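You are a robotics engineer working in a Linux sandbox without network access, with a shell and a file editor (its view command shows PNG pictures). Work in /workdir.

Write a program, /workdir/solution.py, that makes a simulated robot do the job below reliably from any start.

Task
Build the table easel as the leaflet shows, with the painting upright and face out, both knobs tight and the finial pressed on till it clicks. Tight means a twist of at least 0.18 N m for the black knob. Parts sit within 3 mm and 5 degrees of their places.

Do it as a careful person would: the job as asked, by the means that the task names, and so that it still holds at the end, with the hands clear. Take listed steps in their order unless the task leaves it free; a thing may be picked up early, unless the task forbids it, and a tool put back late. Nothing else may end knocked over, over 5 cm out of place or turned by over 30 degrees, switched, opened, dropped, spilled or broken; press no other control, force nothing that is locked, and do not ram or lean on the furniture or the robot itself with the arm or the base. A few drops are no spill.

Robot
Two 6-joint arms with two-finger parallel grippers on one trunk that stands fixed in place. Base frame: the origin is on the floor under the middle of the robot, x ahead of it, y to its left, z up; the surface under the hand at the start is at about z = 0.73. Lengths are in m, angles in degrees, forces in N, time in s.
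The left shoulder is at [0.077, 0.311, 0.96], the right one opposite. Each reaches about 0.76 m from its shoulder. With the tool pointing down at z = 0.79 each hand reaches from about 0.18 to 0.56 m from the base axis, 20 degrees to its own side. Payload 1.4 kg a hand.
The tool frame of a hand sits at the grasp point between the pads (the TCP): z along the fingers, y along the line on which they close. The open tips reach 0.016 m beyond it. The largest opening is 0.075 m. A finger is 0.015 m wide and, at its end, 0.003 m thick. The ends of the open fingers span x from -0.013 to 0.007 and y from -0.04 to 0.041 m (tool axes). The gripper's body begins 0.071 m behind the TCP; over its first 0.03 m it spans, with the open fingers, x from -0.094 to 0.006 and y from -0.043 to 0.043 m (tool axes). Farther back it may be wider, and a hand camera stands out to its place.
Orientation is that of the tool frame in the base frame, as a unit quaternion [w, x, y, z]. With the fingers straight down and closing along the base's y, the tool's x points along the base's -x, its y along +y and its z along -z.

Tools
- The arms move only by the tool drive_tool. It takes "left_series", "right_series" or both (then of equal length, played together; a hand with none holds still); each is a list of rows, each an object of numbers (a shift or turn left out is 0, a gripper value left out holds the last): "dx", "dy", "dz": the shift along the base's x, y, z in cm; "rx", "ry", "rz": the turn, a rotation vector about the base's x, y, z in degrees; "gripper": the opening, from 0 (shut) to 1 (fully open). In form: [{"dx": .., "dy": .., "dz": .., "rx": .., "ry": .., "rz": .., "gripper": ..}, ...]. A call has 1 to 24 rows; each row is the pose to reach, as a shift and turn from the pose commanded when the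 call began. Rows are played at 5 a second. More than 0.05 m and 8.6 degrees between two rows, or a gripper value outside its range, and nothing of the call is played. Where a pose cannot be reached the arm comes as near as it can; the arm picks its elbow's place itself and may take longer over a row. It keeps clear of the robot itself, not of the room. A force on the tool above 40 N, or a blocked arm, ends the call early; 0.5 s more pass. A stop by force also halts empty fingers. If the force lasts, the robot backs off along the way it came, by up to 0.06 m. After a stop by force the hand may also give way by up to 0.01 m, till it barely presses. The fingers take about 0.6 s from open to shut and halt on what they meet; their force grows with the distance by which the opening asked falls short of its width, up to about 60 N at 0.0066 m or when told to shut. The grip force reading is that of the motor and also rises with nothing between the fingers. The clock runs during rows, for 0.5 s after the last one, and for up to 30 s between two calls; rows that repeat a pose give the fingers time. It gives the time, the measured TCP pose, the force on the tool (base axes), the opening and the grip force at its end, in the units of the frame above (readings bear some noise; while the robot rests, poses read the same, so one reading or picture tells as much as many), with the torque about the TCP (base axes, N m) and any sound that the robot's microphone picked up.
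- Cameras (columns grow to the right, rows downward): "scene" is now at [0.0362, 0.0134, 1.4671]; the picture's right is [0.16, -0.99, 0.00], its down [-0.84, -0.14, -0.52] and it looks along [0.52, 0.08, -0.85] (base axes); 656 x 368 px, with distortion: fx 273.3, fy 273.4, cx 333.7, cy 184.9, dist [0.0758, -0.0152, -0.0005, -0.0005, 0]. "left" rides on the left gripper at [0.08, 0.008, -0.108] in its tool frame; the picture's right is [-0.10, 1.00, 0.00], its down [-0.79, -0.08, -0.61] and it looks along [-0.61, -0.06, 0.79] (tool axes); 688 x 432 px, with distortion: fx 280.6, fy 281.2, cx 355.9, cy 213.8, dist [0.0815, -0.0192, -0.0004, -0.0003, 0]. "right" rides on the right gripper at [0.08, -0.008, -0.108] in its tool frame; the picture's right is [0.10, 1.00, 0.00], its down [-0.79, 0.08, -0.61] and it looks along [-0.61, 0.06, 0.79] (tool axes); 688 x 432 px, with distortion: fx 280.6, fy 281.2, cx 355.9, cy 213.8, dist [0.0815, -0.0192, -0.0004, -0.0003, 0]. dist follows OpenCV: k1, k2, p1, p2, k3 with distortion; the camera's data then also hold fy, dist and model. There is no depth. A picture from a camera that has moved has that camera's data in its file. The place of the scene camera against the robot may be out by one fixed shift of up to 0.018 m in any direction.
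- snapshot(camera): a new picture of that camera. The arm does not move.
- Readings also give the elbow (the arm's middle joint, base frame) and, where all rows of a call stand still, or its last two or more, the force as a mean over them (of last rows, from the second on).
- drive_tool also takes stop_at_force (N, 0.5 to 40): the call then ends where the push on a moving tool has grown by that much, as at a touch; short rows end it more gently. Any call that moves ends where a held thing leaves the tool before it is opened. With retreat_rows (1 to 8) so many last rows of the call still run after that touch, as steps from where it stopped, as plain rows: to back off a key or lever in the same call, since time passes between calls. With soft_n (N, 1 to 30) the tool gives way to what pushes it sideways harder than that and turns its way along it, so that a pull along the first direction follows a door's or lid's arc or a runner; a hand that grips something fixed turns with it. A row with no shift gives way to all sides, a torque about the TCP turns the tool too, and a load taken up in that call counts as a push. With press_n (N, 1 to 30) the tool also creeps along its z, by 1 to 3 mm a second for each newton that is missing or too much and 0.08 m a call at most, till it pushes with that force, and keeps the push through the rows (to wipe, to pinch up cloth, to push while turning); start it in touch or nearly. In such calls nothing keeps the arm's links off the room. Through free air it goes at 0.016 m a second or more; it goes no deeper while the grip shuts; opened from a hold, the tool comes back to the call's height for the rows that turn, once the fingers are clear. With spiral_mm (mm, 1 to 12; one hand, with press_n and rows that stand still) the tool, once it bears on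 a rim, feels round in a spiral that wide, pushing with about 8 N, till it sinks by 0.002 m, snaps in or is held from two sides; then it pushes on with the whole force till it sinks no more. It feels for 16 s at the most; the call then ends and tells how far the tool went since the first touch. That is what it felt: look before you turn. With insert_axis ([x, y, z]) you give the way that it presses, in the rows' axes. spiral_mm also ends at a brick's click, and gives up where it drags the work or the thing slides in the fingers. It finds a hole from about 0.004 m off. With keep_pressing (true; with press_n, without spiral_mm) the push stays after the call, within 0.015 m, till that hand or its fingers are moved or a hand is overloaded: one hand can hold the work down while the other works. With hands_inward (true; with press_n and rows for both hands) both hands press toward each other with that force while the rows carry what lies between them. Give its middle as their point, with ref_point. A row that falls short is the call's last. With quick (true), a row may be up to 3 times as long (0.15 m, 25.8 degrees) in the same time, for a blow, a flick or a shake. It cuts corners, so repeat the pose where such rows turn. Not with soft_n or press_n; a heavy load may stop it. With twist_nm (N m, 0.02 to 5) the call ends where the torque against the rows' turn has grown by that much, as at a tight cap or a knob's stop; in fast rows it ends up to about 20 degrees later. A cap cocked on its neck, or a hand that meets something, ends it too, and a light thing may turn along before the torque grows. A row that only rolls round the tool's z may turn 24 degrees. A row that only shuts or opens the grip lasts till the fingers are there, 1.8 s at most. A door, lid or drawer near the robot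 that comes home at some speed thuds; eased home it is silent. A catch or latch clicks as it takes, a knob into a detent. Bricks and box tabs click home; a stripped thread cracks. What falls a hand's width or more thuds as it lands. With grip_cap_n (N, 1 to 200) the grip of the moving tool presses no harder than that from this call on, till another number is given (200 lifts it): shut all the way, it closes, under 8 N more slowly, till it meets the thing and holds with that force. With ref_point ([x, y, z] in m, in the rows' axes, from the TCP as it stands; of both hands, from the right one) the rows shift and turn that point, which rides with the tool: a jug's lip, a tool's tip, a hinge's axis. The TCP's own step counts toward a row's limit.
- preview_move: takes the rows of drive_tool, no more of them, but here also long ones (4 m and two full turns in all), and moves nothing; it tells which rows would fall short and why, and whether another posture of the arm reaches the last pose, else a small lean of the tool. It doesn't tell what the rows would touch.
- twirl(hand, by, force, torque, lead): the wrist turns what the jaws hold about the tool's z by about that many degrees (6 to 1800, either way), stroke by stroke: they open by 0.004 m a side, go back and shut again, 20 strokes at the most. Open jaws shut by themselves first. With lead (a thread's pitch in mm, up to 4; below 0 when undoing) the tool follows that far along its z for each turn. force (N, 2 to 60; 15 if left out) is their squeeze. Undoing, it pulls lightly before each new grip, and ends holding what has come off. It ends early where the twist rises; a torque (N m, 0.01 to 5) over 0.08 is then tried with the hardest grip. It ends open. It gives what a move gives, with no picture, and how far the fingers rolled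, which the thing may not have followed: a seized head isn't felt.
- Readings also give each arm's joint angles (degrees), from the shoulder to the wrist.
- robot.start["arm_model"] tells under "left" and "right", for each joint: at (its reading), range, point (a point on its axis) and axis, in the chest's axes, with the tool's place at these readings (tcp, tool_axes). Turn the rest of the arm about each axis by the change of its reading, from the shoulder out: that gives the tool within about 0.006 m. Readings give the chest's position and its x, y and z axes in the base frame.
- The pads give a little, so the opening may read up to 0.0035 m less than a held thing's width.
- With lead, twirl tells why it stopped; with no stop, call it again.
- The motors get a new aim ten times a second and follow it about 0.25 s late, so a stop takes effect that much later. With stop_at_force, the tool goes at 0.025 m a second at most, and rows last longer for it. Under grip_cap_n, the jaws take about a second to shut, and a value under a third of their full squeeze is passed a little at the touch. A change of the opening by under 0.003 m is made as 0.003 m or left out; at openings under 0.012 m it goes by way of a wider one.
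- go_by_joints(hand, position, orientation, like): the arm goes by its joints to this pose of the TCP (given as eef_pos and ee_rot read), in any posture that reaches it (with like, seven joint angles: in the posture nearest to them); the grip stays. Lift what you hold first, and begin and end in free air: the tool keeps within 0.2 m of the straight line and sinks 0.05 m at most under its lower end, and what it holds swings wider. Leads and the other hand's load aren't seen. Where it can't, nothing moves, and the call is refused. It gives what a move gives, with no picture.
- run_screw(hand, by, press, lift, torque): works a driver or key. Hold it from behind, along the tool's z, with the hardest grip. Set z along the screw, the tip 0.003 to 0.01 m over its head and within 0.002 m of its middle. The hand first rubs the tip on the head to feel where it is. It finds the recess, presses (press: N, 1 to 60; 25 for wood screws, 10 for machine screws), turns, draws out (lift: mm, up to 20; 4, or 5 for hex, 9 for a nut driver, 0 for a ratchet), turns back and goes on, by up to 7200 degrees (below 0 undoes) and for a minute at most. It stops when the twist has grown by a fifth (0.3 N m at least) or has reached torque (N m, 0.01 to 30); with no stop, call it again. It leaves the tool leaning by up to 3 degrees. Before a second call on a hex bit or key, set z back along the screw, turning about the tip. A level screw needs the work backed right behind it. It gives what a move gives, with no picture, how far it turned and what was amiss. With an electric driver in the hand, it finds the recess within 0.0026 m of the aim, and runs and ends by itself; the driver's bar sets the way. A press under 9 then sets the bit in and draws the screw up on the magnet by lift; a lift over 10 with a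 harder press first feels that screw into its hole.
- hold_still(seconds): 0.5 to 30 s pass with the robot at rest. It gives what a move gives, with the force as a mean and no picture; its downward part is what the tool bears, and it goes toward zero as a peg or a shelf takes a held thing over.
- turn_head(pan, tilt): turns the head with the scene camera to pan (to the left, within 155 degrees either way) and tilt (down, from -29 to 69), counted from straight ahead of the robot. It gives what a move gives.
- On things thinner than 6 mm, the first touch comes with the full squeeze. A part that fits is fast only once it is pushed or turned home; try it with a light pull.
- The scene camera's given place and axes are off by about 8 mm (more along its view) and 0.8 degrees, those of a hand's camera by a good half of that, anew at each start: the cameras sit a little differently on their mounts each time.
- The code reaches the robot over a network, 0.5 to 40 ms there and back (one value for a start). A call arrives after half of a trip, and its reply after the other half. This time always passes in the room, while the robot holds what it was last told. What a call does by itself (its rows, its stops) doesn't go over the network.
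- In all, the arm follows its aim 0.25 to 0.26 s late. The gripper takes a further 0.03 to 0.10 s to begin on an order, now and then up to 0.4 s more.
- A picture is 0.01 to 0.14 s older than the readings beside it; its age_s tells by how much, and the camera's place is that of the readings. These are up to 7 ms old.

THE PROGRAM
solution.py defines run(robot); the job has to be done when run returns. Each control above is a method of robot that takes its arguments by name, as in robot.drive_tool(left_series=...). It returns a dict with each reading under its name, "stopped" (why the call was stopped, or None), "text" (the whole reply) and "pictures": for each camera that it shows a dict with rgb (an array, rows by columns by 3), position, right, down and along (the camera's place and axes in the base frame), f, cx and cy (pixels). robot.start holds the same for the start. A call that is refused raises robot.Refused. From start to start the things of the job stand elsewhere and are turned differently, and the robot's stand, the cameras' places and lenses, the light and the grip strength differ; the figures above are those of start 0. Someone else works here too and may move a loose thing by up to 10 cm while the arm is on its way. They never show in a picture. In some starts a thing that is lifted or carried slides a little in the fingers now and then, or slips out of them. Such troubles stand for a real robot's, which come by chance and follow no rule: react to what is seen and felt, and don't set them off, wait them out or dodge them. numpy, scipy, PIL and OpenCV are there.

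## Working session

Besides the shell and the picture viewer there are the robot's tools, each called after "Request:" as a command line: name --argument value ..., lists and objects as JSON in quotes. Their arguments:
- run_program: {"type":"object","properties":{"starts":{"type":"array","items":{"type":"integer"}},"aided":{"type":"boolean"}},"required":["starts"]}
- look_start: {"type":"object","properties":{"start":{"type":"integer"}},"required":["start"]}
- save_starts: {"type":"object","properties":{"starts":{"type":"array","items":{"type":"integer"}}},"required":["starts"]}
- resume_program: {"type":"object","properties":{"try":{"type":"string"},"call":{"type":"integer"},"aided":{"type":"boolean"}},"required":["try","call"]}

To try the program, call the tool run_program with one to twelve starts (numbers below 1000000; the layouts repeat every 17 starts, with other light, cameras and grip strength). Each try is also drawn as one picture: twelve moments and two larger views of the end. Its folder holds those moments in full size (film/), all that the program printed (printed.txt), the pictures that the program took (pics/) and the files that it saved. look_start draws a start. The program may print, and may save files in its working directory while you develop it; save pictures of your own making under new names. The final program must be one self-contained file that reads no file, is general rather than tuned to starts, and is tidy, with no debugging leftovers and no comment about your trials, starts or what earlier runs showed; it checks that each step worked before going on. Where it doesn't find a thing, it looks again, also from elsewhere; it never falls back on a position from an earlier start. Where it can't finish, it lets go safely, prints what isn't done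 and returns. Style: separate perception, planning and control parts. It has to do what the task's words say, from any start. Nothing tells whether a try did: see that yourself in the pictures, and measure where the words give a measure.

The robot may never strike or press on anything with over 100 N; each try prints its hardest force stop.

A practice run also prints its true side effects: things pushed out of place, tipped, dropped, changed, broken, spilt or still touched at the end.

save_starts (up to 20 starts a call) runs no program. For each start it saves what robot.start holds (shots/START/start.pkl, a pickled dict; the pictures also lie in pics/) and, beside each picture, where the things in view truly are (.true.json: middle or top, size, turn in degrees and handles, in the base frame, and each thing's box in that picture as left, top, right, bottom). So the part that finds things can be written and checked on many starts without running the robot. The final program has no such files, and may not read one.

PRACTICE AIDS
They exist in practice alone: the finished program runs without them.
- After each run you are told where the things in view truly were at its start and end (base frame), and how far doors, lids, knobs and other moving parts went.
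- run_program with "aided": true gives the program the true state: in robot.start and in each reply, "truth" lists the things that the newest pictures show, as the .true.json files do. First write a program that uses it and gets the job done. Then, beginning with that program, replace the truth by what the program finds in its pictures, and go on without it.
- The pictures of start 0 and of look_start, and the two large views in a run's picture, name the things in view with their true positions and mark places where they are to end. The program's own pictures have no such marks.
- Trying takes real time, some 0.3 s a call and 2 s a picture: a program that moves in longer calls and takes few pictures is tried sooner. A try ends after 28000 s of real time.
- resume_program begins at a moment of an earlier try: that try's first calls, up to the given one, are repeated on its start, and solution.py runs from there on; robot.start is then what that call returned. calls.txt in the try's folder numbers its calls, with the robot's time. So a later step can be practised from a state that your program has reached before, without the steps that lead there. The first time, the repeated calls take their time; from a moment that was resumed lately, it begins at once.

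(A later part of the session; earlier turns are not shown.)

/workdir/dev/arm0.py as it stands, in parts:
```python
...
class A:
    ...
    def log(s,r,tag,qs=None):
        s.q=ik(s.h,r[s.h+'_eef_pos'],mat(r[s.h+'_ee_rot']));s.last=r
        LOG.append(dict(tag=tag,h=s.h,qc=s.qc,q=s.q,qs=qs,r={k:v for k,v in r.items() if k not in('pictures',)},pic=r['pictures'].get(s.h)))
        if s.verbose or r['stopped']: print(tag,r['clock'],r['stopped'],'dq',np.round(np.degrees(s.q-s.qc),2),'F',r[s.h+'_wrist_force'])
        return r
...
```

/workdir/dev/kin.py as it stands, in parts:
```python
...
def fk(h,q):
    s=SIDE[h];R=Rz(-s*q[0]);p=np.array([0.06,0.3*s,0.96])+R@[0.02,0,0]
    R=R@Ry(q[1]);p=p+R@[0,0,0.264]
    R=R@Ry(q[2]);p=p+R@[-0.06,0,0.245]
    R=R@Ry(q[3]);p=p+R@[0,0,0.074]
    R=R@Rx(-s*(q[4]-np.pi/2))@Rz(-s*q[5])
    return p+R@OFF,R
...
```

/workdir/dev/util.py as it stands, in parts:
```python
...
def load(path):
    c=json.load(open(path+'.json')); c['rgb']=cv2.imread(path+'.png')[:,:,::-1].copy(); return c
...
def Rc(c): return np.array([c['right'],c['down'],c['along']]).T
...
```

```bash
cd /workdir && cat dev/kin.py dev/arm0.py dev/src/*.py
```

```text
import numpy as np
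from scipy.spatial.transform import Rotation as Rot
SIDE={'left':1.0,'right':-1.0}
LO=np.radians([-148,-88,2,-88,2,-118.]);HI=np.radians([173,118,175,88,178,118.])
OFF=np.array([0.044,0,0.1663])
def Rx(a):c,s=np.cos(a),np.sin(a);return np.array([[1,0,0],[0,c,-s],[0,s,c]])
def Ry(a):c,s=np.cos(a),np.sin(a);return np.array([[c,0,s],[0,1,0],[-s,0,c]])
def Rz(a):c,s=np.cos(a),np.sin(a);return np.array([[c,-s,0],[s,c,0],[0,0,1]])
def fk(h,q):
    s=SIDE[h];R=Rz(-s*q[0]);p=np.array([0.06,0.3*s,0.96])+R@[0.02,0,0]
    R=R@Ry(q[1]);p=p+R@[0,0,0.264]
    R=R@Ry(q[2]);p=p+R@[-0.06,0,0.245]
    R=R@Ry(q[3]);p=p+R@[0,0,0.074]
    R=R@Rx(-s*(q[4]-np.pi/2))@Rz(-s*q[5])
    return p+R@OFF,R
L1=0.264;L2=np.hypot(0.06,0.245);EB=np.arctan2(0.06,0.245)
def ik(h,p,R):
    s=SIDE[h];W=np.asarray(p)-R@OFF-[0.06,0.3*s,0.96]
    psi=np.arctan2(W[1],W[0]);M=Rz(-psi)@R
    b=np.arcsin(np.clip(-M[1,2],-1,1));th=np.arctan2(M[0,2],M[2,2]);g=np.arctan2(M[1,0],M[1,1])
    if th<-np.pi/3: th+=2*np.pi
    r=np.hypot(W[0],W[1])-0.02-0.074*np.sin(th);z=W[2]-0.074*np.cos(th)
    c=(r*r+z*z-L1*L1-L2*L2)/(2*L1*L2)
    if abs(c)>1:return None
    e=np.arccos(c);a1=np.arctan2(r,z)-np.arctan2(L2*np.sin(e),L1+L2*c);a2=e+EB
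    return np.array([-s*psi,a1,a2,th-a1-a2,np.pi/2-s*b,-s*g])
def margin(h,p,R):
    q=ik(h,p,R)
    if q is None:return -99
    lo=LO.copy();lo[2]=np.radians(25)
    return np.degrees(min((q-lo).min(),(HI-q).min()))
D=np.diag([-1.,1,-1])
def ori(yaw,pitch,roll=0):
    return Rz(np.radians(yaw))@Ry(np.radians(-pitch))@D@Rz(np.radians(roll))
def quat(R):
    q=Rot.from_matrix(R).as_quat(); return [float(q[3]),float(q[0]),float(q[1]),float(q[2])]
def mat(q): return Rot.from_quat([q[1],q[2],q[3],q[0]]).as_matrix()
CAMP={'left':np.array([0.08,0.008,-0.108]),'right':np.array([0.08,-0.008,-0.108])}
CAMR={'left':np.array([[-0.10,1,0],[-0.79,-0.08,-0.61],[-0.61,-0.06,0.79]]).T,'right':np.array([[0.10,1,0],[-0.79,0.08,-0.61],[-0.61,0.06,0.79]]).T}
import time,pickle
LOG=[]
class A:
    def __init__(s,robot,h):
        s.r=robot;s.h=h;s.p=np.array(robot.start[h+'_eef_pos']);s.R=mat(robot.start[h+'_ee_rot']);s.qc=ik(h,s.p,s.R);s.q=s.qc.copy();s.verbose=False
    def log(s,r,tag,qs=None):
        s.q=ik(s.h,r[s.h+'_eef_pos'],mat(r[s.h+'_ee_rot']));s.last=r
        LOG.append(dict(tag=tag,h=s.h,qc=s.qc,q=s.q,qs=qs,r={k:v for k,v in r.items() if k not in('pictures',)},pic=r['pictures'].get(s.h)))
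        if s.verbose or r['stopped']: print(tag,r['clock'],r['stopped'],'dq',np.round(np.degrees(s.q-s.qc),2),'F',r[s.h+'_wrist_force'])
        return r
    def rows(s,qs,tag='',grip=None,**k):
        out=[];prev=s.qc
        for q in qs:
            a,b=fk(s.h,prev),fk(s.h,q);n=int(max(np.linalg.norm(a[0]-b[0])/0.047,Rot.from_matrix(a[1]@b[1].T).magnitude()/np.radians(8.4)))+1
            out+=[prev+(q-prev)*(j+1)/n for j in range(n)];prev=q
        qs=out
        for i in range(0,len(qs),24):
            rows=[]
            for q in qs[i:i+24]:
                p,R=fk(s.h,q)
                d=(p-s.p)*100;w=Rot.from_matrix(R@s.R.T).as_rotvec(degrees=True)
                rows.append(dict(zip(['dx','dy','dz','rx','ry','rz'],map(float,[*d,*w]))))
                if grip is not None: rows[-1]['gripper']=grip
            r=s.r.drive_tool(**{s.h+'_series':rows},**k);s.p,s.R,s.qc=p,R,q
            s.log(r,tag,qs[i:i+24])
        return r
    def goto(s,q,tag='goto',extra=1,**k):
        q0=s.qc;n=1
        while True:
            qs=[q0+(q-q0)*t for t in np.linspace(0,1,n+1)];P=[fk(s.h,x) for x in qs]
            if all(np.linalg.norm(a[0]-b[0])<0.045 and Rot.from_matrix(a[1]@b[1].T).magnitude()<np.radians(8.2) for a,b in zip(P,P[1:])):break
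            n+=1
        return s.rows(qs[1:]+[q]*extra,tag,**k)
    def hold(s,t): return s.log(s.r.hold_still(seconds=t),'hold')
    def snap(s,tag='snap'): return s.log({**s.last,**s.r.snapshot(camera=s.h)},tag)
import itertools
import math

import cv2
import numpy as np
from scipy.spatial import ConvexHull, cKDTree
from scipy.spatial.transform import Rotation

# ======================================================================
# Geometry: poses are 4 x 4 matrices, lengths in m, angles in radians
# ======================================================================

MM = 0.001
DEG = math.pi / 180
X, Y, Z = np.eye(3)


def unit(v):
    v = np.asarray(v, float)
    return v / np.maximum(np.linalg.norm(v, axis=-1, keepdims=True), 1e-12)


def pose(R=None, p=(0, 0, 0)):
    T = np.eye(4)
    if R is not None:
        T[:3, :3] = R
    T[:3, 3] = p
    return T


def shift(x=0.0, y=0.0, z=0.0):
    return pose(None, (x, y, z))


def turn(rotvec):
    return pose(cv2.Rodrigues(np.asarray(rotvec, float))[0])


def turn_x(a):
    c, s = math.cos(a), math.sin(a)
    return np.array([[1, 0, 0, 0], [0, c, -s, 0], [0, s, c, 0], [0, 0, 0, 1]])


def turn_y(a):
    c, s = math.cos(a), math.sin(a)
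    return np.array([[c, 0, s, 0], [0, 1, 0, 0], [-s, 0, c, 0], [0, 0, 0, 1]])


def turn_z(a):
    c, s = math.cos(a), math.sin(a)
    return np.array([[c, -s, 0, 0], [s, c, 0, 0], [0, 0, 1, 0], [0, 0, 0, 1]])


def inverse(T):
    return pose(T[:3, :3].T, -T[:3, :3].T @ T[:3, 3])


def apply(T, points):
    return np.asarray(points, float) @ T[:3, :3].T + T[:3, 3]


def rotvec(T):
    return Rotation.from_matrix(T[:3, :3]).as_rotvec()


def nudge(delta):
    """The pose of a small step: three shifts, then a rotation vector."""
    T = turn(delta[3:6])
    T[:3, 3] = delta[:3]
    return T


def step_between(A, B):
    """The step, in A's own axes, that leads from pose A to pose B."""
    D = inverse(A) @ B
    return np.r_[D[:3, 3], rotvec(D)]


def blend(A, B, t):
    return A @ nudge(step_between(A, B) * t)


def skew(v):
    return np.array([[0, -v[2], v[1]], [v[2], 0, -v[0]], [-v[1], v[0], 0]])


def adjoint(T):
    """Maps a step in T's own axes to the same motion in the outer axes."""
    R = T[:3, :3]
    A = np.zeros((6, 6))
    A[:3, :3] = A[3:, 3:] = R
    A[:3, 3:] = skew(T[:3, 3]) @ R
    return A


def frame(z, x_hint, p=(0, 0, 0)):
    """The pose with this z axis whose x axis is nearest to x_hint."""
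    z = unit(z)
    y = unit(np.cross(z, x_hint))
    return pose(np.c_[np.cross(y, z), y, z], p)


def angle_between(a, b):
    return math.acos(min(1.0, max(-1.0, float(unit(a) @ unit(b)))))


def heading(T):
    return math.atan2(T[1, 0], T[0, 0])


def wrap(a):
    return (a + math.pi) % (2 * math.pi) - math.pi


def from_quaternion(q, p):
    return pose(Rotation.from_quat([q[1], q[2], q[3], q[0]]).as_matrix(), p)


# ======================================================================
# Shapes: the edges that a camera sees, and the convex solids that hide them
# ======================================================================

def rectangle(width, depth, z, x=0.0, y=0.0):
    return np.array([[x + i * width / 2, y + j * depth / 2, z]
                     for i, j in ((1, -1), (1, 1), (-1, 1), (-1, -1))]) * MM


def circle(diameter, z, x=0.0, y=0.0, sides=24):
    a = np.arange(sides) * 2 * math.pi / sides
    r = diameter / 2 * (1 + (math.pi / sides) ** 2 / 3)
    return np.c_[x + r * np.cos(a), y + r * np.sin(a), np.full(sides, z)] * MM


def hull_planes(points):
    planes = ConvexHull(points).equations
    return planes[np.unique(planes.round(5), axis=0, return_index=True)[1]]


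class Shape:
    """A part's model. Its pieces are given as stacks of rings, in mm."""

    def __init__(self):
        self.start, self.end = np.zeros((0, 3)), np.zeros((0, 3))
        self.face_a, self.face_b = np.zeros((0, 3)), np.zeros((0, 3))
        self.sharp, self.line = np.zeros(0, bool), np.zeros(0, int)
        self.trust = np.zeros(0)
        self.solids = []
        self.corners = np.zeros((0, 3))

    def _edges(self, start, end, face_a, face_b, sharp, trust, one_line):
        n = len(start)
        first = self.line.max() + 1 if len(self.line) else 0
        self.start, self.end = np.r_[self.start, start], np.r_[self.end, end]
        self.face_a = np.r_[self.face_a, np.broadcast_to(face_a, (n, 3))]
        self.face_b = np.r_[self.face_b, np.broadcast_to(face_b, (n, 3))]
        self.sharp = np.r_[self.sharp, np.broadcast_to(sharp, n)]
        self.trust = np.r_[self.trust, np.broadcast_to(trust, n)]
        self.line = np.r_[self.line, first + (np.arange(n) * 4 // n if one_line else np.arange(n))]

    @staticmethod
    def _sides(lower, upper):
        return unit(np.cross(np.roll(lower + upper, -1, 0) - lower - upper, upper - lower))

    def body(self, rings, at=np.eye(4), ends=(1, 1), trust=1.0):
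        """A convex piece; `ends` tells how far to trust its two end rims."""
        rings = [apply(at, r) for r in rings]
        is_round = len(rings[0]) > 4
        sides = [self._sides(a, b) for a, b in zip(rings, rings[1:])]
        for a, b, n in zip(rings, rings[1:], sides):
            self._edges(a, b, np.roll(n, 1, 0), n, not is_round, trust, is_round)
        faces = [-at[:3, 2]] + sides + [at[:3, 2]]
        rims = [ends[0]] + [1] * (len(rings) - 2) + [ends[1]]
        for ring, a, b, rim in zip(rings, faces, faces[1:], rims):
            if np.any(rim):
                crease = np.sum(a * b * np.ones_like(ring), axis=1) < math.cos(50 * DEG)
                self._edges(ring, np.roll(ring, -1, 0), a, b, crease, np.multiply(rim, trust), is_round)
        points = np.concatenate([r[::2] if is_round else r for r in rings])
        self.solids.append((hull_planes(points), []))
        self.corners = np.r_[self.corners, points]
        return self

    def hole(self, lower, upper, at=np.eye(4), open_ends=(True, True)):
        """A hole through the last piece."""
        lower, upper = apply(at, lower), apply(at, upper)
        wall = -self._sides(lower, upper)
        for ring, out, is_open in zip((lower, upper), (-at[:3, 2], at[:3, 2]), open_ends):
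            if is_open:
                self._edges(ring, np.roll(ring, -1, 0), wall, out, True, 1.0, len(ring) > 4)
        every = 2 if len(lower) > 4 else 1
        self.solids[-1][1].append(hull_planes(np.r_[lower[::every], upper[::every]]))
        return self

    def mark(self, ring, trust=1.0):
        """A flat outline on an upward face."""
        self._edges(ring, np.roll(ring, -1, 0), Z, Z, True, trust, False)
        return self

    def block(self, width, depth, z0, z1, x=0.0, y=0.0, **options):
        return self.body([rectangle(width, depth, z, x, y) for z in (z0, z1)], **options)

    def lathe(self, profile, **options):
        return self.body([circle(d, z) for z, d in profile], **options)

    def slot(self, width, depth, z0, z1, x=0.0, **options):
        return self.hole(rectangle(width, depth, z0, x), rectangle(width, depth, z1, x), **options)

    def bore(self, diameter, z0, z1, x=0.0, **options):
        return self.hole(circle(diameter, z0, x), circle(diameter, z1, x), **options)

    def hides(self, eye, points):
        """Which of the points (own axes) lie behind this shape, seen from the eye."""
        rays = points - eye
        reach = np.linalg.norm(rays, axis=1)
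        hidden = np.zeros(len(points), bool)

        def span(planes, rays, enter, leave):
            slope = rays @ planes[:, :3].T
            slope[np.abs(slope) < 1e-12] = 1e-12
            t = -(planes[:, :3] @ eye + planes[:, 3]) / slope
            return (np.maximum(enter, np.where(slope < 0, t, -np.inf).max(1)),
                    np.minimum(leave, np.where(slope > 0, t, np.inf).min(1)))

        for planes, holes in self.solids:
            enter, leave = span(planes, rays, 0.0, 1.0)
            inside = leave - enter
            hit = np.flatnonzero(inside > 0)
            for hole in holes if len(hit) else ():
                a, b = span(hole, rays[hit], enter[hit], leave[hit])
                inside[hit] -= np.maximum(b - a, 0)
            hidden |= inside * reach > 0.6 * MM
        return hidden


# ======================================================================
# Perception, part 1: pictures, and where a model's edges lie in them
# ======================================================================

class Picture:
    """One picture with its lens; all points here are in the camera's axes."""

    def __init__(self, data):
        self.rgb = np.asarray(data["rgb"])
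        self.height, self.width = self.rgb.shape[:2]
        self.focal = np.array([data["f"], data.get("fy", data["f"])], float)
        self.centre = np.array([data["cx"], data["cy"]], float)
        self.dist = np.array(data.get("dist", np.zeros(5)), float)
        self.stated_pose = pose(
            Rotation.from_matrix(np.c_[data["right"], data["down"], data["along"]]).as_matrix(),
            data["position"])
        self._slopes = None

    def project(self, points):
        depth = np.maximum(points[..., 2], 1e-3)
        x, y = points[..., 0] / depth, points[..., 1] / depth
        k1, k2, p1, p2 = self.dist[:4]
        r2 = np.minimum(x * x + y * y, 3.0)
        gain = 1 + r2 * (k1 + k2 * r2)
        u = x * gain + 2 * p1 * x * y + p2 * (r2 + 2 * x * x)
        v = y * gain + 2 * p2 * x * y + p1 * (r2 + 2 * y * y)
        return np.stack([u, v], -1) * self.focal + self.centre

    def pixel_slopes(self, points):
        """How the pixels of the points change as the points move: n x 2 x 3."""
        here = self.project(points)
        return np.stack([(self.project(points + 1e-6 * e) - here) / 1e-6 for e in np.eye(3)], -1)

    def rays(self, pixels):
        lens = np.array([[self.focal[0], 0, self.centre[0]], [0, self.focal[1], self.centre[1]], [0, 0, 1]])
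        flat = cv2.undistortPoints(np.asarray(pixels, float).reshape(-1, 1, 2), lens, self.dist)[:, 0]
        return unit(np.c_[flat, np.ones(len(flat))])

    def inside(self, pixels, margin=4):
        return ((pixels[..., 0] > margin) & (pixels[..., 0] < self.width - 1 - margin)
                & (pixels[..., 1] > margin) & (pixels[..., 1] < self.height - 1 - margin))

    @staticmethod
    def read(image, pixels):
        """The image's values at an n x m x 2 array of pixel positions."""
        pixels = pixels.astype(np.float32)
        return cv2.remap(image, pixels[..., 0], pixels[..., 1], cv2.INTER_LINEAR,
                         borderMode=cv2.BORDER_REPLICATE)

    def slopes(self):
        """Relative changes of brightness and hue per pixel, along columns and rows."""
        if self._slopes is None:
            light = (self.rgb.astype(np.float32) / 255) ** EDGE_GAMMA
            light = cv2.GaussianBlur(light, (0, 0), 0.6)
            mix = np.array([[0.33, 0.5, 0.17], [0.9, -0.9, 0], [0.3, 0.3, -0.6]], np.float32)
            colour = light @ mix.T
            level = cv2.GaussianBlur(colour[..., 0], (0, 0), 4.0)[..., None] + 0.2 ** EDGE_GAMMA
            self._slopes = [cv2.Scharr(colour, cv2.CV_32F, *d) / (32 * EDGE_GAMMA * level)
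                            for d in ((1, 0), (0, 1))]
        return self._slopes


EDGE_GAMMA = 1.5
PROFILE_STEP = 0.5


class EdgeSamples:
    """Points along the visible edges of some shapes, as parallel arrays."""

    def __init__(self, **columns):
        self.__dict__.update(columns)

    def __len__(self):
        return len(self.owner)

    def pick(self, which):
        return EdgeSamples(**{k: v[which] for k, v in self.__dict__.items()})


def outline(picture, shape, T, spacing):
    """Points along those edges of a shape (at T in the camera's axes) that face the camera."""
    eye = inverse(T)[:3, 3]
    view = unit(eye - (shape.start + shape.end) / 2)
    facing_a, facing_b = np.sum(shape.face_a * view, 1), np.sum(shape.face_b * view, 1)
    contour = (facing_a > 0) != (facing_b > 0)
    edges = np.flatnonzero((contour | (shape.sharp & (facing_a > 0))) & (shape.trust > 0))
    a, b = apply(T, shape.start[edges]), apply(T, shape.end[edges])
    length = np.linalg.norm(np.cross(unit(a), unit(b)), axis=1) * picture.focal[0]
    count = np.floor(length / spacing + (edges * 0.618) % 1).astype(int)
    edge = np.repeat(edges, count)
    along = (np.arange(len(edge)) - np.repeat(np.cumsum(count) - count, count) + 0.5) / np.repeat(count, count)
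    run = shape.end[edge] - shape.start[edge]
    local = shape.start[edge] + run * along[:, None]
    point = apply(T, local)
    pixel = picture.project(point)
    tangent = unit(picture.project(point + unit(run) @ T[:3, :3].T * 1e-4) - pixel)
    away = np.where((facing_a[edge] < facing_b[edge])[:, None], shape.face_a[edge], shape.face_b[edge])
    samples = EdgeSamples(edge=edge, along=along, local=local, point=point, pixel=pixel,
                          normal=np.c_[tangent[:, 1], -tangent[:, 0]], contour=contour[edge],
                          far_face=away @ T[:3, :3].T, line=shape.line[edge], trust=shape.trust[edge],
                          owner=np.zeros(len(edge), int))
    return samples.pick((point[:, 2] > 0.02) & picture.inside(pixel))


def visible_edges(picture, placed, wanted, up, spacing=4.0):
    """Edge points of the wanted ones among the placed (shape, pose in camera axes) pairs."""
    parts = []
    for index in wanted:
        parts.append(outline(picture, *placed[index], spacing))
        parts[-1].owner[:] = index
    samples = EdgeSamples(**{k: np.concatenate([p.__dict__[k] for p in parts]) for k in parts[0].__dict__})
    seen = np.ones(len(samples), bool)
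    rays = unit(samples.point)
    reach = np.linalg.norm(samples.point, axis=1)
    aside = np.c_[samples.normal, np.zeros(len(samples))] * (2.5 * samples.point[:, 2:] / picture.focal[0])
    for index, (shape, T) in enumerate(placed):
        corners = apply(T, shape.corners)
        middle = (corners.min(0) + corners.max(0)) / 2
        radius = np.linalg.norm(corners - middle, axis=1).max() + 0.004
        near = seen & (np.linalg.norm(np.cross(rays, middle), axis=1) < radius)
        back = inverse(T)
        own = np.flatnonzero(near & (samples.owner == index))
        seen[own] &= ~shape.hides(back[:3, 3], samples.local[own])
        other = np.flatnonzero(near & (samples.owner != index))
        nearer = (1 - 0.002 / reach[other])[:, None]
        for side in (-1, 1) if len(other) else ():
            probe = (samples.point[other] + side * aside[other]) * nearer
            seen[other] &= ~shape.hides(back[:3, 3], apply(back, probe))
    samples = samples.pick(seen)
    samples.trust = samples.trust * np.where(samples.contour & (samples.far_face @ up < -0.8), 0.45, 1.0)
    samples.line = samples.line + 1000 * samples.owner
    return thin_out_crowded(samples, spacing)


def thin_out_crowded(samples, spacing):
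    """Edges that run side by side blur into one: drop inner ones, trust contours less."""
    pairs = cKDTree(samples.pixel).query_pairs(math.hypot(3.0, spacing * 0.6), output_type="ndarray")
    i, j = pairs.T
    gap = np.abs(np.sum((samples.pixel[i] - samples.pixel[j]) * samples.normal[i], 1))
    parallel = np.abs(np.sum(samples.normal[i] * samples.normal[j], 1)) > 0.94
    crowded = np.zeros(len(samples), bool)
    crowded[pairs[parallel & (gap < 3.0) & (gap > 0.5) & (samples.line[i] != samples.line[j])]] = True
    samples.trust = samples.trust * np.where(crowded, 0.5, 1.0)
    return samples.pick(~crowded | samples.contour)


def edge_profiles(picture, samples, reach):
    """Edge strength along each sample's normal, at offsets up to `reach` pixels."""
    offsets = np.arange(-reach, reach + 1e-6, PROFILE_STEP)
    normal = samples.normal[:, None]
    tangent = normal[..., ::-1] * (-1, 1)
    middle = samples.pixel[:, None] + offsets[:, None] * normal
    dx, dy = (sum(picture.read(slope, middle + k * tangent) for k in (-1.3, 0, 1.3)) / 3
              for slope in picture.slopes())
    across = np.linalg.norm(dx * normal[..., :1] + dy * normal[..., 1:], axis=2)
    lengthwise = np.linalg.norm(dx * tangent[..., :1] + dy * tangent[..., 1:], axis=2)
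    return offsets, np.maximum(across - 0.7 * lengthwise, 0) * picture.inside(middle, 1)


def edge_peaks(offsets, strength):
    """The crests of the profiles: (offset, strength) arrays, strength 0 where there is none."""
    left, mid, right = strength[:, :-2], strength[:, 1:-1], strength[:, 2:]
    crest = (mid > left) & (mid >= right)
    fine = 0.5 * (left - right) / np.minimum(left - 2 * mid + right, -1e-9)
    return offsets[1:-1] + np.clip(fine, -0.5, 0.5) * PROFILE_STEP, np.where(crest, mid, 0.0)


def nearest_edges(peaks, expected, scale):
    """Per sample the crest that best fits the expected offset: its offset and its quality (0 to 1)."""
    where, strength = peaks
    quality = strength ** 2 / (strength ** 2 + 0.02 ** 2)
    fit = quality * np.sqrt(strength) * np.exp(-0.5 * ((where - expected[:, None]) / scale) ** 2)
    best = fit.argmax(1)
    rows = np.arange(len(best))
    return where[rows, best], quality[rows, best]
```

```bash
cd /workdir && cat dev/models0.py dev/dimfit2.py dev/armfit.py dev/util.py dev/sheet.py dev/zoom.py dev/leaf.py dev/fric.py; tail -n 45 solution.py
```

```text
DIM=dict(lean=10,plate_t=12,plate_w=200,plate_d=170,label_y=-65,label_w=100,label_d=15,beam_y=7,beam_z=48,beam_l=186,beam_w=40,pitch=65,
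 b_hu=23,b_hm=27,b_hd=17,up_w=22,bar_t=16,mast_w=26,foot_c=1.5,foot_h=2,up_len=220,up_tap=8,up_topw=14,up_topd=10,stud_d=6,up_tot=250,peg_z=50,peg_hole=10.6,
 mast_len=242,mast_tap=8,mast_topw=18,mast_topd=10,dowel_d=8,mast_tot=252,
 led_l=188,led_w=50,led_back=16,led_t=15,led_h=21,lip_w=5,lip_l=188,l_hu=23,l_hm=27,l_hd=17,
 rail_l=172,rail_w=32,rail_t=14,r_hm=27,r_hd=17,r_bore=7,
 ho_l=48,ho_w=50,ho_back=16,ho_t=14,ho_h=20,ho_lipw=5,ho_lipl=48,h_hm=27,h_hd=17,
 peg_l=48,peg_d=10,peg_c=1.5,col_d=20,col_t=9,col_b=6.6,knob_d=28,knob_t=16,knob_c=1.2,
 f_d0=19,f_z1=12,f_z2=14.5,f_d2=14,f_z3=20.5,f_d3=24,f_z4=27,f_z5=33,f_d5=16,f_z6=37,f_d6=4,
 pa_l=170,pa_t=16,pa_h=110,rb_l=300,rb_w=290,rb_t=6,rib_y=38,rib_w=8,rib_l=300,fb_l=280,fb_w=290,fb_t=6)
def make(name,d):
    class O: pass
    o=O();o.__dict__.update(d);S=Shape()
    if name=='base':
        S.block(o.plate_w,o.plate_d,0,o.plate_t,ends=(0.3,0.5),trust=0.6).mark(rectangle(o.label_w,o.label_d,o.plate_t+0.3,0,o.label_y))
        at=shift(0,o.beam_y*MM,o.beam_z*MM)@turn_x(-o.lean*DEG)
        S.block(o.beam_l,o.beam_w,-42,0,at=at,ends=(0,1))
        for x,w in((-o.pitch,o.b_hu),(0,o.b_hm),(o.pitch,o.b_hu)): S.slot(w,o.b_hd,-20,0,x,at=at,open_ends=(False,True))
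    elif name=='upright':
        w,t=o.up_w,o.bar_t
        S.body([rectangle(w-2*o.foot_c,t-2*o.foot_c,0),rectangle(w,t,o.foot_h),rectangle(w,t,o.up_len-o.up_tap),rectangle(o.up_topw,o.up_topd,o.up_len)])
        S.bore(o.peg_hole,-t/2,t/2,at=shift(z=o.peg_z*MM)@turn_x(90*DEG))
        S.lathe([(o.up_len,o.stud_d),(o.up_tot-1,o.stud_d),(o.up_tot,o.stud_d-2)],ends=(0,1))
    elif name=='mast':
        w,t=o.mast_w,o.bar_t
        S.body([rectangle(w-2*o.foot_c,t-2*o.foot_c,0),rectangle(w,t,o.foot_h),rectangle(w,t,o.mast_len-o.mast_tap),rectangle(o.mast_topw,o.mast_topd,o.mast_len)])
        S.lathe([(o.mast_len,o.dowel_d),(o.mast_tot-1.5,o.dowel_d),(o.mast_tot,o.dowel_d-3)],ends=(0,1))
    elif name=='ledge':
        S.block(o.led_l,o.led_w,0,o.led_t,y=o.led_back-o.led_w/2,ends=(1,[1,1,1,0]))
        for x,w in((-o.pitch,o.l_hu),(0,o.l_hm),(o.pitch,o.l_hu)): S.slot(w,o.l_hd,0,o.led_t,x)
        S.block(o.lip_l,o.lip_w,o.led_t,o.led_h,y=o.led_back-o.led_w+o.lip_w/2,ends=(0,1),trust=0.6)
    elif name=='rail':
        S.block(o.rail_l,o.rail_w,0,o.rail_t).slot(o.r_hm,o.r_hd,0,o.rail_t).bore(o.r_bore,0,o.rail_t,o.pitch).bore(o.r_bore,0,o.rail_t,-o.pitch)
    elif name=='holder':
        S.block(o.ho_l,o.ho_w,0,o.ho_t,y=o.ho_back-o.ho_w/2,ends=([1,1,1,0],1)).slot(o.h_hm,o.h_hd,0,o.ho_t)
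        S.block(o.ho_lipl,o.ho_lipw,o.ho_t-o.ho_h,0,y=o.ho_back-o.ho_w+o.ho_lipw/2,ends=(1,0),trust=0.6)
    elif name=='peg':
        l=o.peg_l/2;S.lathe([(-l,o.peg_d-2*o.peg_c),(-l+o.peg_c,o.peg_d),(l-o.peg_c,o.peg_d),(l,o.peg_d-2*o.peg_c)])
    elif name=='collar': S.lathe([(0,o.col_d),(o.col_t,o.col_d)]).bore(o.col_b,0,o.col_t)
    elif name=='knob': S.lathe([(0,o.knob_d),(o.knob_t-o.knob_c,o.knob_d),(o.knob_t,o.knob_d-2*o.knob_c)])
    elif name=='finial':
        S.lathe([(0,o.f_d0),(o.f_z1,o.f_d0),(o.f_z2,o.f_d2)],ends=(1,0))
        S.lathe([(o.f_z2,o.f_d2),(o.f_z3,o.f_d3),(o.f_z4,o.f_d3),(o.f_z5,o.f_d5),(o.f_z6,o.f_d6)],ends=(0,1))
    elif name=='painting': S.block(o.pa_l,o.pa_t,0,o.pa_h,ends=(0.3,1))
    elif name=='tray':
        S.block(o.rb_l,o.rb_w,0,o.rb_t,ends=(0.3,1))
        for s in(1,-1):S.block(o.rib_l,o.rib_w,o.rb_t,14,y=s*o.rib_y,ends=(0,1),trust=0.5)
    elif name=='board': S.block(o.fb_l,o.fb_w,0,o.fb_t,ends=(0.3,1))
    return S
exec(open('dimfit.py').read().split("if __name__")[0])
use=[i for i in range(len(L)) if cnt[i]>=30]
keys=list(dim);nk=len(keys);no=len(T);nc=len(use)
FIX=dict(plate_w=200,plate_d=170,up_tot=250,mast_tot=252,led_l=188,led_w=50,rail_l=172,pa_l=170,pa_h=110,peg_l=48,rb_l=300,rb_w=290,fb_l=280,fb_w=290)
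sim=np.zeros(7);c0=np.array([0.53,0,0.75]);dev=np.zeros((len(L),6))
def setcams():
    for i in range(len(L)):
        c=cam0[i].copy();c[:3,3]=(c[:3,3]-c0)*(1+sim[6]);cams[i]=shift(*c0)@nudge(sim[:6])@c@nudge(dev[i])
T=[o[1] for o in OBJ];T0=[t.copy() for t in T];sim[:3]=-G[:3,3];setcams()
dep={}
for n in set(names):
    s0=make(n,dim)
    for k in keys:
        s1=make(n,{**dim,k:dim[k]+0.1})
        if not(np.allclose(s0.start,s1.start,atol=1e-7) and np.allclose(s0.end,s1.end,atol=1e-7)): dep.setdefault(n,[]).append(k)
N=7+6*nc+6*no+nk
for it,sc in enumerate([8,8,6,5,4,3,3,2,2,1.5,1.5,1.2,1,1,1,1]):
    shapes={n:make(n,dim) for n in set(names)};pert={n:{k:make(n,{**dim,k:dim[k]+0.01}) for k in dep[n]} for n in dep}
    H=np.zeros((N,N));g=np.zeros(N);allr=[]
    for ci_,i in enumerate(use):
        ci=inverse(cams[i]);E=visible_edges(P[i],[(shapes[n],ci@t) for n,t in zip(names,T)],range(no),ci[:3,2],4)
        px=E.pixel.round().astype(int);E=E.pick((S['masks'][L[i]['h']][px[:,1],px[:,0]]>0)&(E.point[:,2]<0.45))
        if len(E)<5: continue
        d,ql=nearest_edges(edge_peaks(*edge_profiles(P[i],E,int(2*sc+2))),np.zeros(len(E)),sc)
        Jp=np.einsum('ni,nij->nj',E.normal,P[i].pixel_slopes(E.point))
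        J=np.zeros((len(E),N));Jc=-np.c_[Jp,np.cross(E.point,Jp)];J[:,7+6*ci_:13+6*ci_]=Jc
        J[:,:6]=Jc@adjoint(ci@shift(*c0));J[:,6]=-Jp@(ci[:3,:3]@(cams[i][:3,3]-c0))
        for o in np.unique(E.owner):
            m=np.flatnonzero(E.owner==o);Jl=Jp[m]@(ci@T[o])[:3,:3];b=7+6*nc+6*o
            J[m,b:b+6]=np.c_[Jl,np.cross(E.local[m],Jl)]
            for k,s1 in pert[names[o]].items():
                e=E.edge[m];l1=s1.start[e]+(s1.end[e]-s1.start[e])*E.along[m,None]
                J[m,N-nk+keys.index(k)]=np.sum(Jl*(l1-E.local[m]),1)/0.01
        n_line=np.unique(E.line,return_inverse=True,return_counts=True);nl=n_line[2][n_line[1]]
        w=ql*E.trust**2/(0.25**2+nl*0.1**2)/(1+(d/(0.6*sc))**2)**2/max(1,sc/1.5)**2
        H+=J.T@(J*w[:,None]);g+=J.T@(w*d);allr.append(d[(ql>0.5)&(E.trust>0.9)])
    pw=np.r_[np.ones(7),np.tile([1/0.0005**2]*3+[1/0.002**2]*3,nc),np.tile([1/0.001**2]*3+[1/0.01**2]*3,no),[1/(0.1 if k in FIX else 0.4 if it<2 else 2)**2 for k in keys]]
    fi=7+6*nc+6*names.index('finial');pw[fi:fi+6]/=9
    pr=np.r_[sim*0,dev[use].ravel(),np.concatenate([step_between(a,b) for a,b in zip(T0,T)]),[dim[k]-DIM[k] for k in keys]]
    Cv=np.linalg.inv(H+np.diag(pw));dx=Cv@(g-pw*pr)
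    sim+=dx[:7];dev[use]+=dx[7:7+6*nc].reshape(-1,6);setcams()
    T=[t@nudge(dx[7+6*nc+6*o:13+6*nc+6*o]) for o,t in enumerate(T)]
    for j,k in enumerate(keys):dim[k]+=dx[N-nk+j]
    allr=np.concatenate(allr);print(sc,np.median(abs(allr)).round(3),sim*[1e3,1e3,1e3,57,57,57,100])
print(', '.join(f'{k}={dim[k]:.2f}({np.sqrt(Cv[N-nk+j,N-nk+j]):.2f})' for j,k in enumerate(keys)))
for n,a,b in zip(names,T0,T):print(n,step_between(a,b)*[1e3,1e3,1e3,57,57,57])
print(dev[use].std(0)*[1e3,1e3,1e3,57,57,57])
pickle.dump(dict(dim=dim,T=T,cams=cams,use=use,names=names),open('fit.pkl','wb'))
sheet([draw(i,1.5)[250:] for i in [0,35,21,31,49,57,43,40]],'/tmp/a0.png',2,0.75)
import sys,pickle,numpy as np
from kin import *
from util import Rc
from scipy.optimize import least_squares
np.set_printoptions(precision=2,suppress=True,linewidth=170)
run='008_start0'
A=pickle.load(open(f'../runs/{run}/log.pkl','rb'))
idx=[i for i,l in enumerate(A) if l['pic'] and l['tag']=='snap'];L=[A[i] for i in idx]
S=pickle.load(open(f'sfm_{run}.pkl','rb'));cnt=np.bincount(S['obs'][:,0].astype(int),minlength=len(L))
CP={'left':np.array([0.0794,0.0077,-0.1071]),'right':np.array([0.08,-0.0087,-0.107])}
CR={h:Rot.from_matrix(np.array(m)).as_matrix() for h,m in {'left':[[-0.0976,-0.7869,-0.6093],[0.9952,-0.0769,-0.06],[0.0004,-0.6123,0.7907]],'right':[[0.0969,-0.7869,-0.6094],[0.9953,0.0767,0.0592],[0.0001,-0.6123,0.7906]]}.items()}
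def grav(h,q):
    def U(q):
        s=SIDE[h];R=Rz(-s*q[0])@Ry(q[1]);p=R@[0,0,0.264];u=1.5*p[2]*0.5
        R=R@Ry(q[2]);p2=p+R@[-0.06,0,0.245];u+=1.0*(p[2]+p2[2])/2+0.46*p2[2]
        R=R@Ry(q[3]);p3=p2+R@[0,0,0.074];u+=0.4*p3[2]
        t,Rt=fk(h,q);u+=0.65*(t+Rt@[-0.035,0,-0.1])[2];return u*9.81
    return np.array([-(U(q+1e-5*e)-U(q))/1e-5 for e in np.eye(6)])
good=[i for i in range(len(L)) if cnt[i]>=50]
Gv=[grav(l['h'],l['q']) for l in L];Dv=[np.sign(l['qc']-l['q']) for l in L]
def model(x,i,use):
    l=L[i];h=l['h'];k=7+(0 if h=='left' else 36);p=x[k:k+36].reshape(6,6);q=l['q']
    dq=np.radians(p[0]+use[0]*p[2]*Gv[i]+use[1]*p[3]*np.tanh(Gv[i]/0.05)+use[2]*p[4]*Dv[i]+use[3]*p[5]*q)
    t,R=fk(h,q+dq);return t+R@(CP[h]+p[1,:3]*1e-3),R@Rot.from_rotvec(np.radians(p[1,3:])).as_matrix()@CR[h],R
def res(x,use,raw=False):
    Q=Rot.from_rotvec(np.radians(x[3:6])).as_matrix();o=[];c0=np.array([0.5,0,0.8])
    for i in good:
        c,R,Rt=model(x,i,use);cs=c0+Q@(S['C'][i]-c0)*(1+x[6]*0.01)+x[:3]*1e-3
        o.append(np.r_[(cs-c)*1000,Rot.from_matrix(Rt.T@Q@S['R'][i]@R.T@Rt).as_rotvec(degrees=True)])
    o=np.array(o)
    if raw:return o
    return np.r_[(o*[1,1,1,4,4,4]).ravel(),x*0.05]
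if __name__=='__main__':
  for use in [(0,0,0,0),(1,0,0,0),(1,1,0,0),(1,1,1,0),(1,1,1,1)]:
    r=least_squares(res,np.zeros(79),args=(use,),loss='soft_l1');o=res(r.x,use,True)
    print(use,o.std(0),r.x[:7]);
    if use in[(1,1,0,0),(1,1,1,1)]:print(np.c_[r.x[7:43].reshape(6,6),r.x[43:].reshape(6,6)])
  print(np.std(Gv,0),np.mean(Gv,0))
  for h in SIDE:
    E=np.array([np.degrees(l['q']-l['qc'])*np.sign(l['qs'][0]-l['qs'][-1]) for l in A if l['h']==h and l['qs'] is not None and len(l['qs'])>6 and np.allclose(l['qs'][-1],l['qs'][-3])])
    print(h,np.median(E,0),np.percentile(E,16,0),np.percentile(E,84,0))
import json,cv2,numpy as np,pickle
def load(path):
    c=json.load(open(path+'.json')); c['rgb']=cv2.imread(path+'.png')[:,:,::-1].copy(); return c
def KD(c): return np.array([[c['f'],0,c['cx']],[0,c['fy'],c['cy']],[0,0,1.]]),np.array(c['dist'],float)
def Rc(c): return np.array([c['right'],c['down'],c['along']]).T
def ray(c,uv):
    K,D=KD(c); n=cv2.undistortPoints(np.array(uv,float).reshape(-1,1,2),K,D).reshape(-1,2)
    d=np.c_[n,np.ones(len(n))]@Rc(c).T; return d/np.linalg.norm(d,axis=1)[:,None]
def onz(c,uv,z):
    d=ray(c,uv); p=np.array(c['position']); return p+d*((z-p[2])/d[:,2])[:,None]
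def proj(c,P):
    K,D=KD(c); q=(np.atleast_2d(P)-np.array(c['position']))@Rc(c)
    return cv2.projectPoints(q,np.zeros(3),np.zeros(3),K,D)[0].reshape(-1,2)
def tri(obs):
    A=np.zeros((3,3));b=np.zeros(3)
    for c,uv in obs:
        d=ray(c,uv)[0];M=np.eye(3)-np.outer(d,d);A+=M;b+=M@np.array(c['position'])
    return np.linalg.solve(A,b)
import sys,pickle,cv2,numpy as np
def sheet(ims,path,cols=4,scale=0.5,labels=None):
    out=[]
    for i,im in enumerate(ims):
        im=cv2.resize(im,None,fx=scale,fy=scale,interpolation=cv2.INTER_AREA if scale<1 else cv2.INTER_CUBIC)
        if labels is not None: cv2.putText(im,str(labels[i]),(4,16),0,0.55,(0,255,255),1,cv2.LINE_AA)
        out.append(im)
    H=max(o.shape[0] for o in out);W=max(o.shape[1] for o in out)
    out=[cv2.copyMakeBorder(o,0,H-o.shape[0],0,W-o.shape[1],0) for o in out]
    while len(out)%cols: out.append(out[0]*0)
    cv2.imwrite(path,np.vstack([np.hstack(out[i:i+cols]) for i in range(0,len(out),cols)]))
from sheet import *
def zoom(L,spec,path,cols=3,W=500,H=330):
    out=[]
    for i,cx,cy,s in spec:
        im=L[i]['pic']['rgb'][::-1,::-1,::-1].copy()
        M=np.array([[s,0,W/2-s*cx],[0,s,H/2-s*cy]],float)
        o=cv2.warpAffine(im,M,(W,H),flags=cv2.INTER_CUBIC); o=(255*(o/255.)**0.8).astype(np.uint8); out.append(o)
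    sheet(out,path,cols,1,[s[0] for s in spec])
def pics(run): return [l for l in pickle.load(open(f'../runs/{run}/log.pkl','rb')) if l['pic']]
from util import *
import glob
BL=np.array([0.690,0.515,0.73]);BR=np.array([0.738,0.088,0.73]);TL=np.array([0.822,0.52,1.01])
u=BR-BL;v=TL-BL;v-=u*(v@u)/(u@u)
fs=sorted(glob.glob('../runs/004_start0/pics/*_left.png'))[1:]
k=0;ims=[]
for fv in [0.76,0.47,0.18]:
  for fu in [0.14,0.38,0.62,0.86]:
    c=load(fs[k][:-4]);k+=1
    cen=BL+u*fu+v*fv
    a,b=np.meshgrid(np.linspace(-.085,.085,660),np.linspace(.085,-.085,660))
    P=cen+a[...,None]*u/np.linalg.norm(u)+b[...,None]*v/np.linalg.norm(v)
    m=proj(c,P.reshape(-1,3)).reshape(660,660,2).astype(np.float32)
    im=cv2.remap(c['rgb'][:,:,::-1].copy(),m[...,0],m[...,1],cv2.INTER_CUBIC)
    ims.append(cv2.convertScaleAbs(im,alpha=1.4))
for j in range(3): cv2.imwrite(f'/tmp/l{j}.png',np.vstack([np.hstack(ims[j*4:j*4+2]),np.hstack(ims[j*4+2:j*4+4])]))
import pickle,numpy as np,sys,cv2
np.set_printoptions(precision=2,suppress=True,linewidth=170)
W=260;H=260;rows=[]
for run in sys.argv[1:]:
    A=pickle.load(open(f'/workdir/runs/{run}/log.pkl','rb'))
    for l in A:
        if l['tag'] in('back','dither2','dither3'): print(l['tag'],np.degrees(l['q']-l['qc']))
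    for tag in['pulse','step']:
        D=np.degrees([(l['qs'][0]-p['q'],l['q']-p['q']) for p,l in zip(A,A[1:]) if l['tag']==tag]);ims=[]
        for j in range(6):
            im=np.full((H,W,3),255,np.uint8)
            for v in np.arange(0,3.3,0.5): cv2.line(im,(int(v*80),0),(int(v*80),H),(200,200,200));cv2.line(im,(0,int(H-20-v*160)),(W,int(H-20-v*160)),(200,200,200))
            for a,d in D[:,:,j]: cv2.circle(im,(int(abs(a)*80),int(H-20-d*np.sign(a)*160)),3,(255,0,0) if a>0 else (0,0,255),-1)
            im[:,0]=0;im[0]=0;ims.append(im)
        rows.append(np.hstack(ims))
cv2.imwrite('/tmp/a0.png',np.vstack(rows))
            a,b=fk(s.h,prev),fk(s.h,q);n=int(max(np.linalg.norm(a[0]-b[0])/0.047,Rot.from_matrix(a[1]@b[1].T).magnitude()/np.radians(8.4)))+1
            out+=[prev+(q-prev)*(j+1)/n for j in range(n)];prev=q
        qs=out
        for i in range(0,len(qs),24):
            rows=[]
            for q in qs[i:i+24]:
                p,R=fk(s.h,q)
                d=(p-s.p)*100;w=Rot.from_matrix(R@s.R.T).as_rotvec(degrees=True)
                rows.append(dict(zip(['dx','dy','dz','rx','ry','rz'],map(float,[*d,*w]))))
                if grip is not None: rows[-1]['gripper']=grip
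            r=s.r.drive_tool(**{s.h+'_series':rows},**k);s.p,s.R,s.qc=p,R,q
            s.log(r,tag,qs[i:i+24])
        return r
    def goto(s,q,tag='goto',extra=1,**k):
        q0=s.qc;n=1
        while True:
            qs=[q0+(q-q0)*t for t in np.linspace(0,1,n+1)];P=[fk(s.h,x) for x in qs]
            if all(np.linalg.norm(a[0]-b[0])<0.045 and Rot.from_matrix(a[1]@b[1].T).magnitude()<np.radians(8.2) for a,b in zip(P,P[1:])):break
            n+=1
        return s.rows(qs[1:]+[q]*extra,tag,**k)
    def hold(s,t): return s.log(s.r.hold_still(seconds=t),'hold')
    def snap(s,tag='snap'): return s.log({**s.last,**s.r.snapshot(camera=s.h)},tag)
def run(robot):
    rng=np.random.default_rng(0)
    a=A(robot,'right')
    q0=ik('right',[0.36,-0.15,0.97],ori(20,10))
    a.goto(q0,extra=3)
    for k in range(10):
        a.rows([q0+np.radians([2,3.5,-3,2.5,2.5,2.5])*(1 if k<5 else -1)]*2,'away')
        a.rows([q0]*2,'back')
    for amp in [1.5,2.0,2.4]:
        a.rows([q0+np.radians(amp)*np.array([0.5,1.1,-1,0.8,0.8,0.8])*(1-i/23)*(-1)**(i//2) for i in range(24)],'dither2')
    for amp in [2.0,2.4]:
        a.rows([q0+np.radians(amp)*np.array([0.5,1.1,-1,0.8,0.8,0.8])*(1-i/23)*(-1)**(i//3) for i in range(24)],'dither3')
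    base=np.array([0.5,1.4,1.2,0.9,0.9,0.9])
    for k in range(70):
        c=a.q.copy();a.rows([c],'centre');c=a.q.copy()
        amp=np.radians(base*rng.uniform(1.0,2.2,6))*np.where(rng.random(6)<0.5+np.degrees(q0-c)*0.3,1,-1)
        while np.linalg.norm(fk('right',c+amp)[0]-fk('right',c)[0])>0.04: amp*=0.9
        a.rows([c+amp,c],'pulse')
    for k in range(50):
        c=a.q.copy();a.rows([c],'centre');c=a.q.copy()
        amp=np.radians(base*rng.uniform(0.8,2.0,6))*np.where(rng.random(6)<0.5+np.degrees(q0-c)*0.3,1,-1)
        a.rows([c+amp]*2,'step')
    pickle.dump(LOG,open('log.pkl','wb'))
```

View /workdir/start0/pics/000_scene.png

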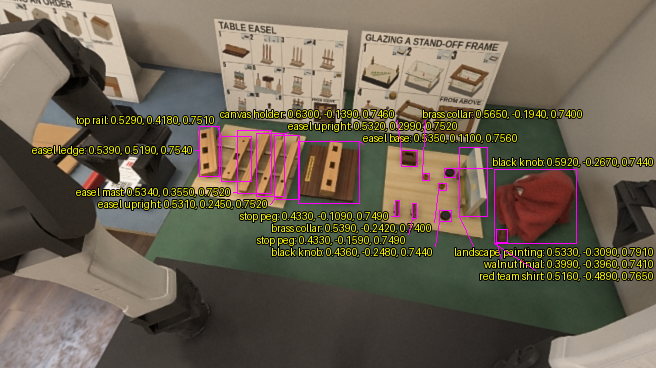

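```bash
cd /workdir/dev && python leaf.py && cat > /tmp/c.py <<'E'
import sys;sys.path.insert(0,'/workdir/dev')
import pickle,numpy as np
from kin import *
np.set_printoptions(precision=2,suppress=True,linewidth=170)
A=pickle.load(open('/workdir/runs/010_start1/log.pkl','rb'))
for l in A:
    if l['tag'] in('back','dither2','dither3'):
        p,R=fk('right',l['q']);pc,Rc=fk('right',l['qc'])
        print(l['tag'],(p-pc)*1000,Rot.from_matrix(R@Rc.T).as_rotvec(degrees=True),np.degrees(l['q']-l['qc']),l['r']['right_wrist_force'],l['r']['right_torque'])
print(A[3]['r']['text'])
E
python /tmp/c.py
```

```text
back [-0.5  0.5 -4.9] [-1.36  1.14 -0.32] [ 0.44  1.52 -0.79  0.91  0.82  0.64] [9.2, 6.1, 3.3] [-0.09, 0.06, -0.1]
back [-0.2  0.4 -4.4] [-1.57  0.99 -0.23] [ 0.53  1.53 -0.92  0.99  1.07  0.6 ] [8.0, 5.6, 3.7] [-0.07, 0.08, -0.1]
back [-0.5  0.4 -3.6] [-1.05  0.73 -0.31] [ 0.38  1.02 -0.46  0.58  0.72  0.58] [7.5, 5.5, 3.0] [-0.07, 0.02, -0.09]
back [ 0.3  0.9 -4.4] [-1.44  1.02 -0.46] [ 0.49  1.65 -1.08  1.    0.97  0.81] [7.4, 6.1, 3.3] [-0.13, 0.05, -0.04]
back [-0.3  0.9 -4.3] [-1.17  0.83 -0.43] [ 0.47  1.25 -0.59  0.62  0.82  0.77] [7.2, 4.9, 2.8] [-0.14, 0.01, -0.09]
back [-2.5 -2.   1.1] [ 0.85 -0.58  0.64] [-0.34 -1.54  1.67 -1.03 -0.67 -0.87] [-7.7, -5.2, -3.8] [0.09, -0.06, 0.11]
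back [-2.5 -2.2  1.1] [ 0.96 -0.57  0.67] [-0.42 -1.6   1.74 -1.09 -0.8  -0.97] [-7.5, -5.7, -4.8] [0.11, -0.03, 0.1]
back [-1.8 -1.   1. ] [ 0.93 -0.46  0.79] [-0.3  -1.23  1.32 -0.91 -0.82 -0.95] [-7.2, -6.1, -4.3] [0.05, -0.05, 0.1]
back [-1.  -1.6  1.2] [ 0.69 -0.37  0.63] [-0.37 -0.96  0.94 -0.62 -0.63 -0.9 ] [-7.6, -4.0, -4.0] [0.05, -0.06, 0.13]
back [-1.5 -1.7 -0.1] [ 0.94 -0.44  0.65] [-0.44 -1.23  1.57 -1.16 -0.83 -0.96] [-6.7, -5.0, -4.7] [0.09, -0.02, 0.1]
dither2 [-0.6  0.  -1.3] [-0.09  0.31  0.23] [ 0.03  0.19  0.06  0.07 -0.09 -0.19] [-2.2, -0.7, -2.2] [0.03, -0.1, -0.02]
dither2 [ 0.2  0.5 -2.6] [-0.19  0.29  0.11] [ 0.08  0.43  0.05 -0.13  0.04 -0.03] [-1.7, -2.1, -2.3] [0.03, -0.08, 0.0]
dither2 [-1.3 -0.4 -3.2] [-0.33  0.51 -0.14] [ 0.06  0.28  0.38 -0.05  0.1   0.19] [-0.7, -0.6, -1.6] [-0.06, 0.0, -0.03]
dither3 [-2.  -0.4 -2.6] [-0.22  0.4   0.22] [ 0.11  0.01  0.59 -0.13  0.   -0.12] [-2.2, -0.8, -2.5] [-0.01, -0.01, -0.01]
dither3 [-0.9  0.3 -2. ] [-0.12  0.42  0.35] [ 0.09  0.27  0.12  0.04 -0.12 -0.24] [-1.3, -1.2, -1.3] [0.05, 0.04, 0.08]
clock: 4.5
left_eef_pos: [0.2728, 0.4452, 0.9524]
left_ee_rot: [-0.01, -0.005, 1.0, -0.005]
left_wrist_force: [-0.3, -0.3, 0.4]
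left_torque: [0.03, -0.01, 0.0]
left_grip_width: 0.0751
left_finger_force: 0.0
left_joint angles: [-29.6, 6.5, 0.0, 104.2, 70.5, 90.1, -29.0]
left_elbow: [0.1029, 0.3251, 1.2221]
right_eef_pos: [0.3576, -0.1444, 0.9657]
right_ee_rot: [0.074, -0.172, 0.982, -0.003]
right_wrist_force: [-6.5, -5.1, -3.3]
right_torque: [0.11, -0.02, 0.1]
right_grip_width: 0.0751
right_finger_force: 0.0
right_joint angles: [28.0, 16.1, 0.0, 88.4, 67.4, 93.0, 8.0]
right_elbow: [0.1421, -0.256, 1.2141]
right joints allow a turn about the tool's z of: [110.0, -130.0]
chest position: [-0.0, 0.0001, 0.9599]
chest axes: [[1.0, 0.0, 0.0], [0.0, 1.0, 0.0], [0.0, 0.0, 1.0]]
head pan, tilt: [0.6, 59.8]
```

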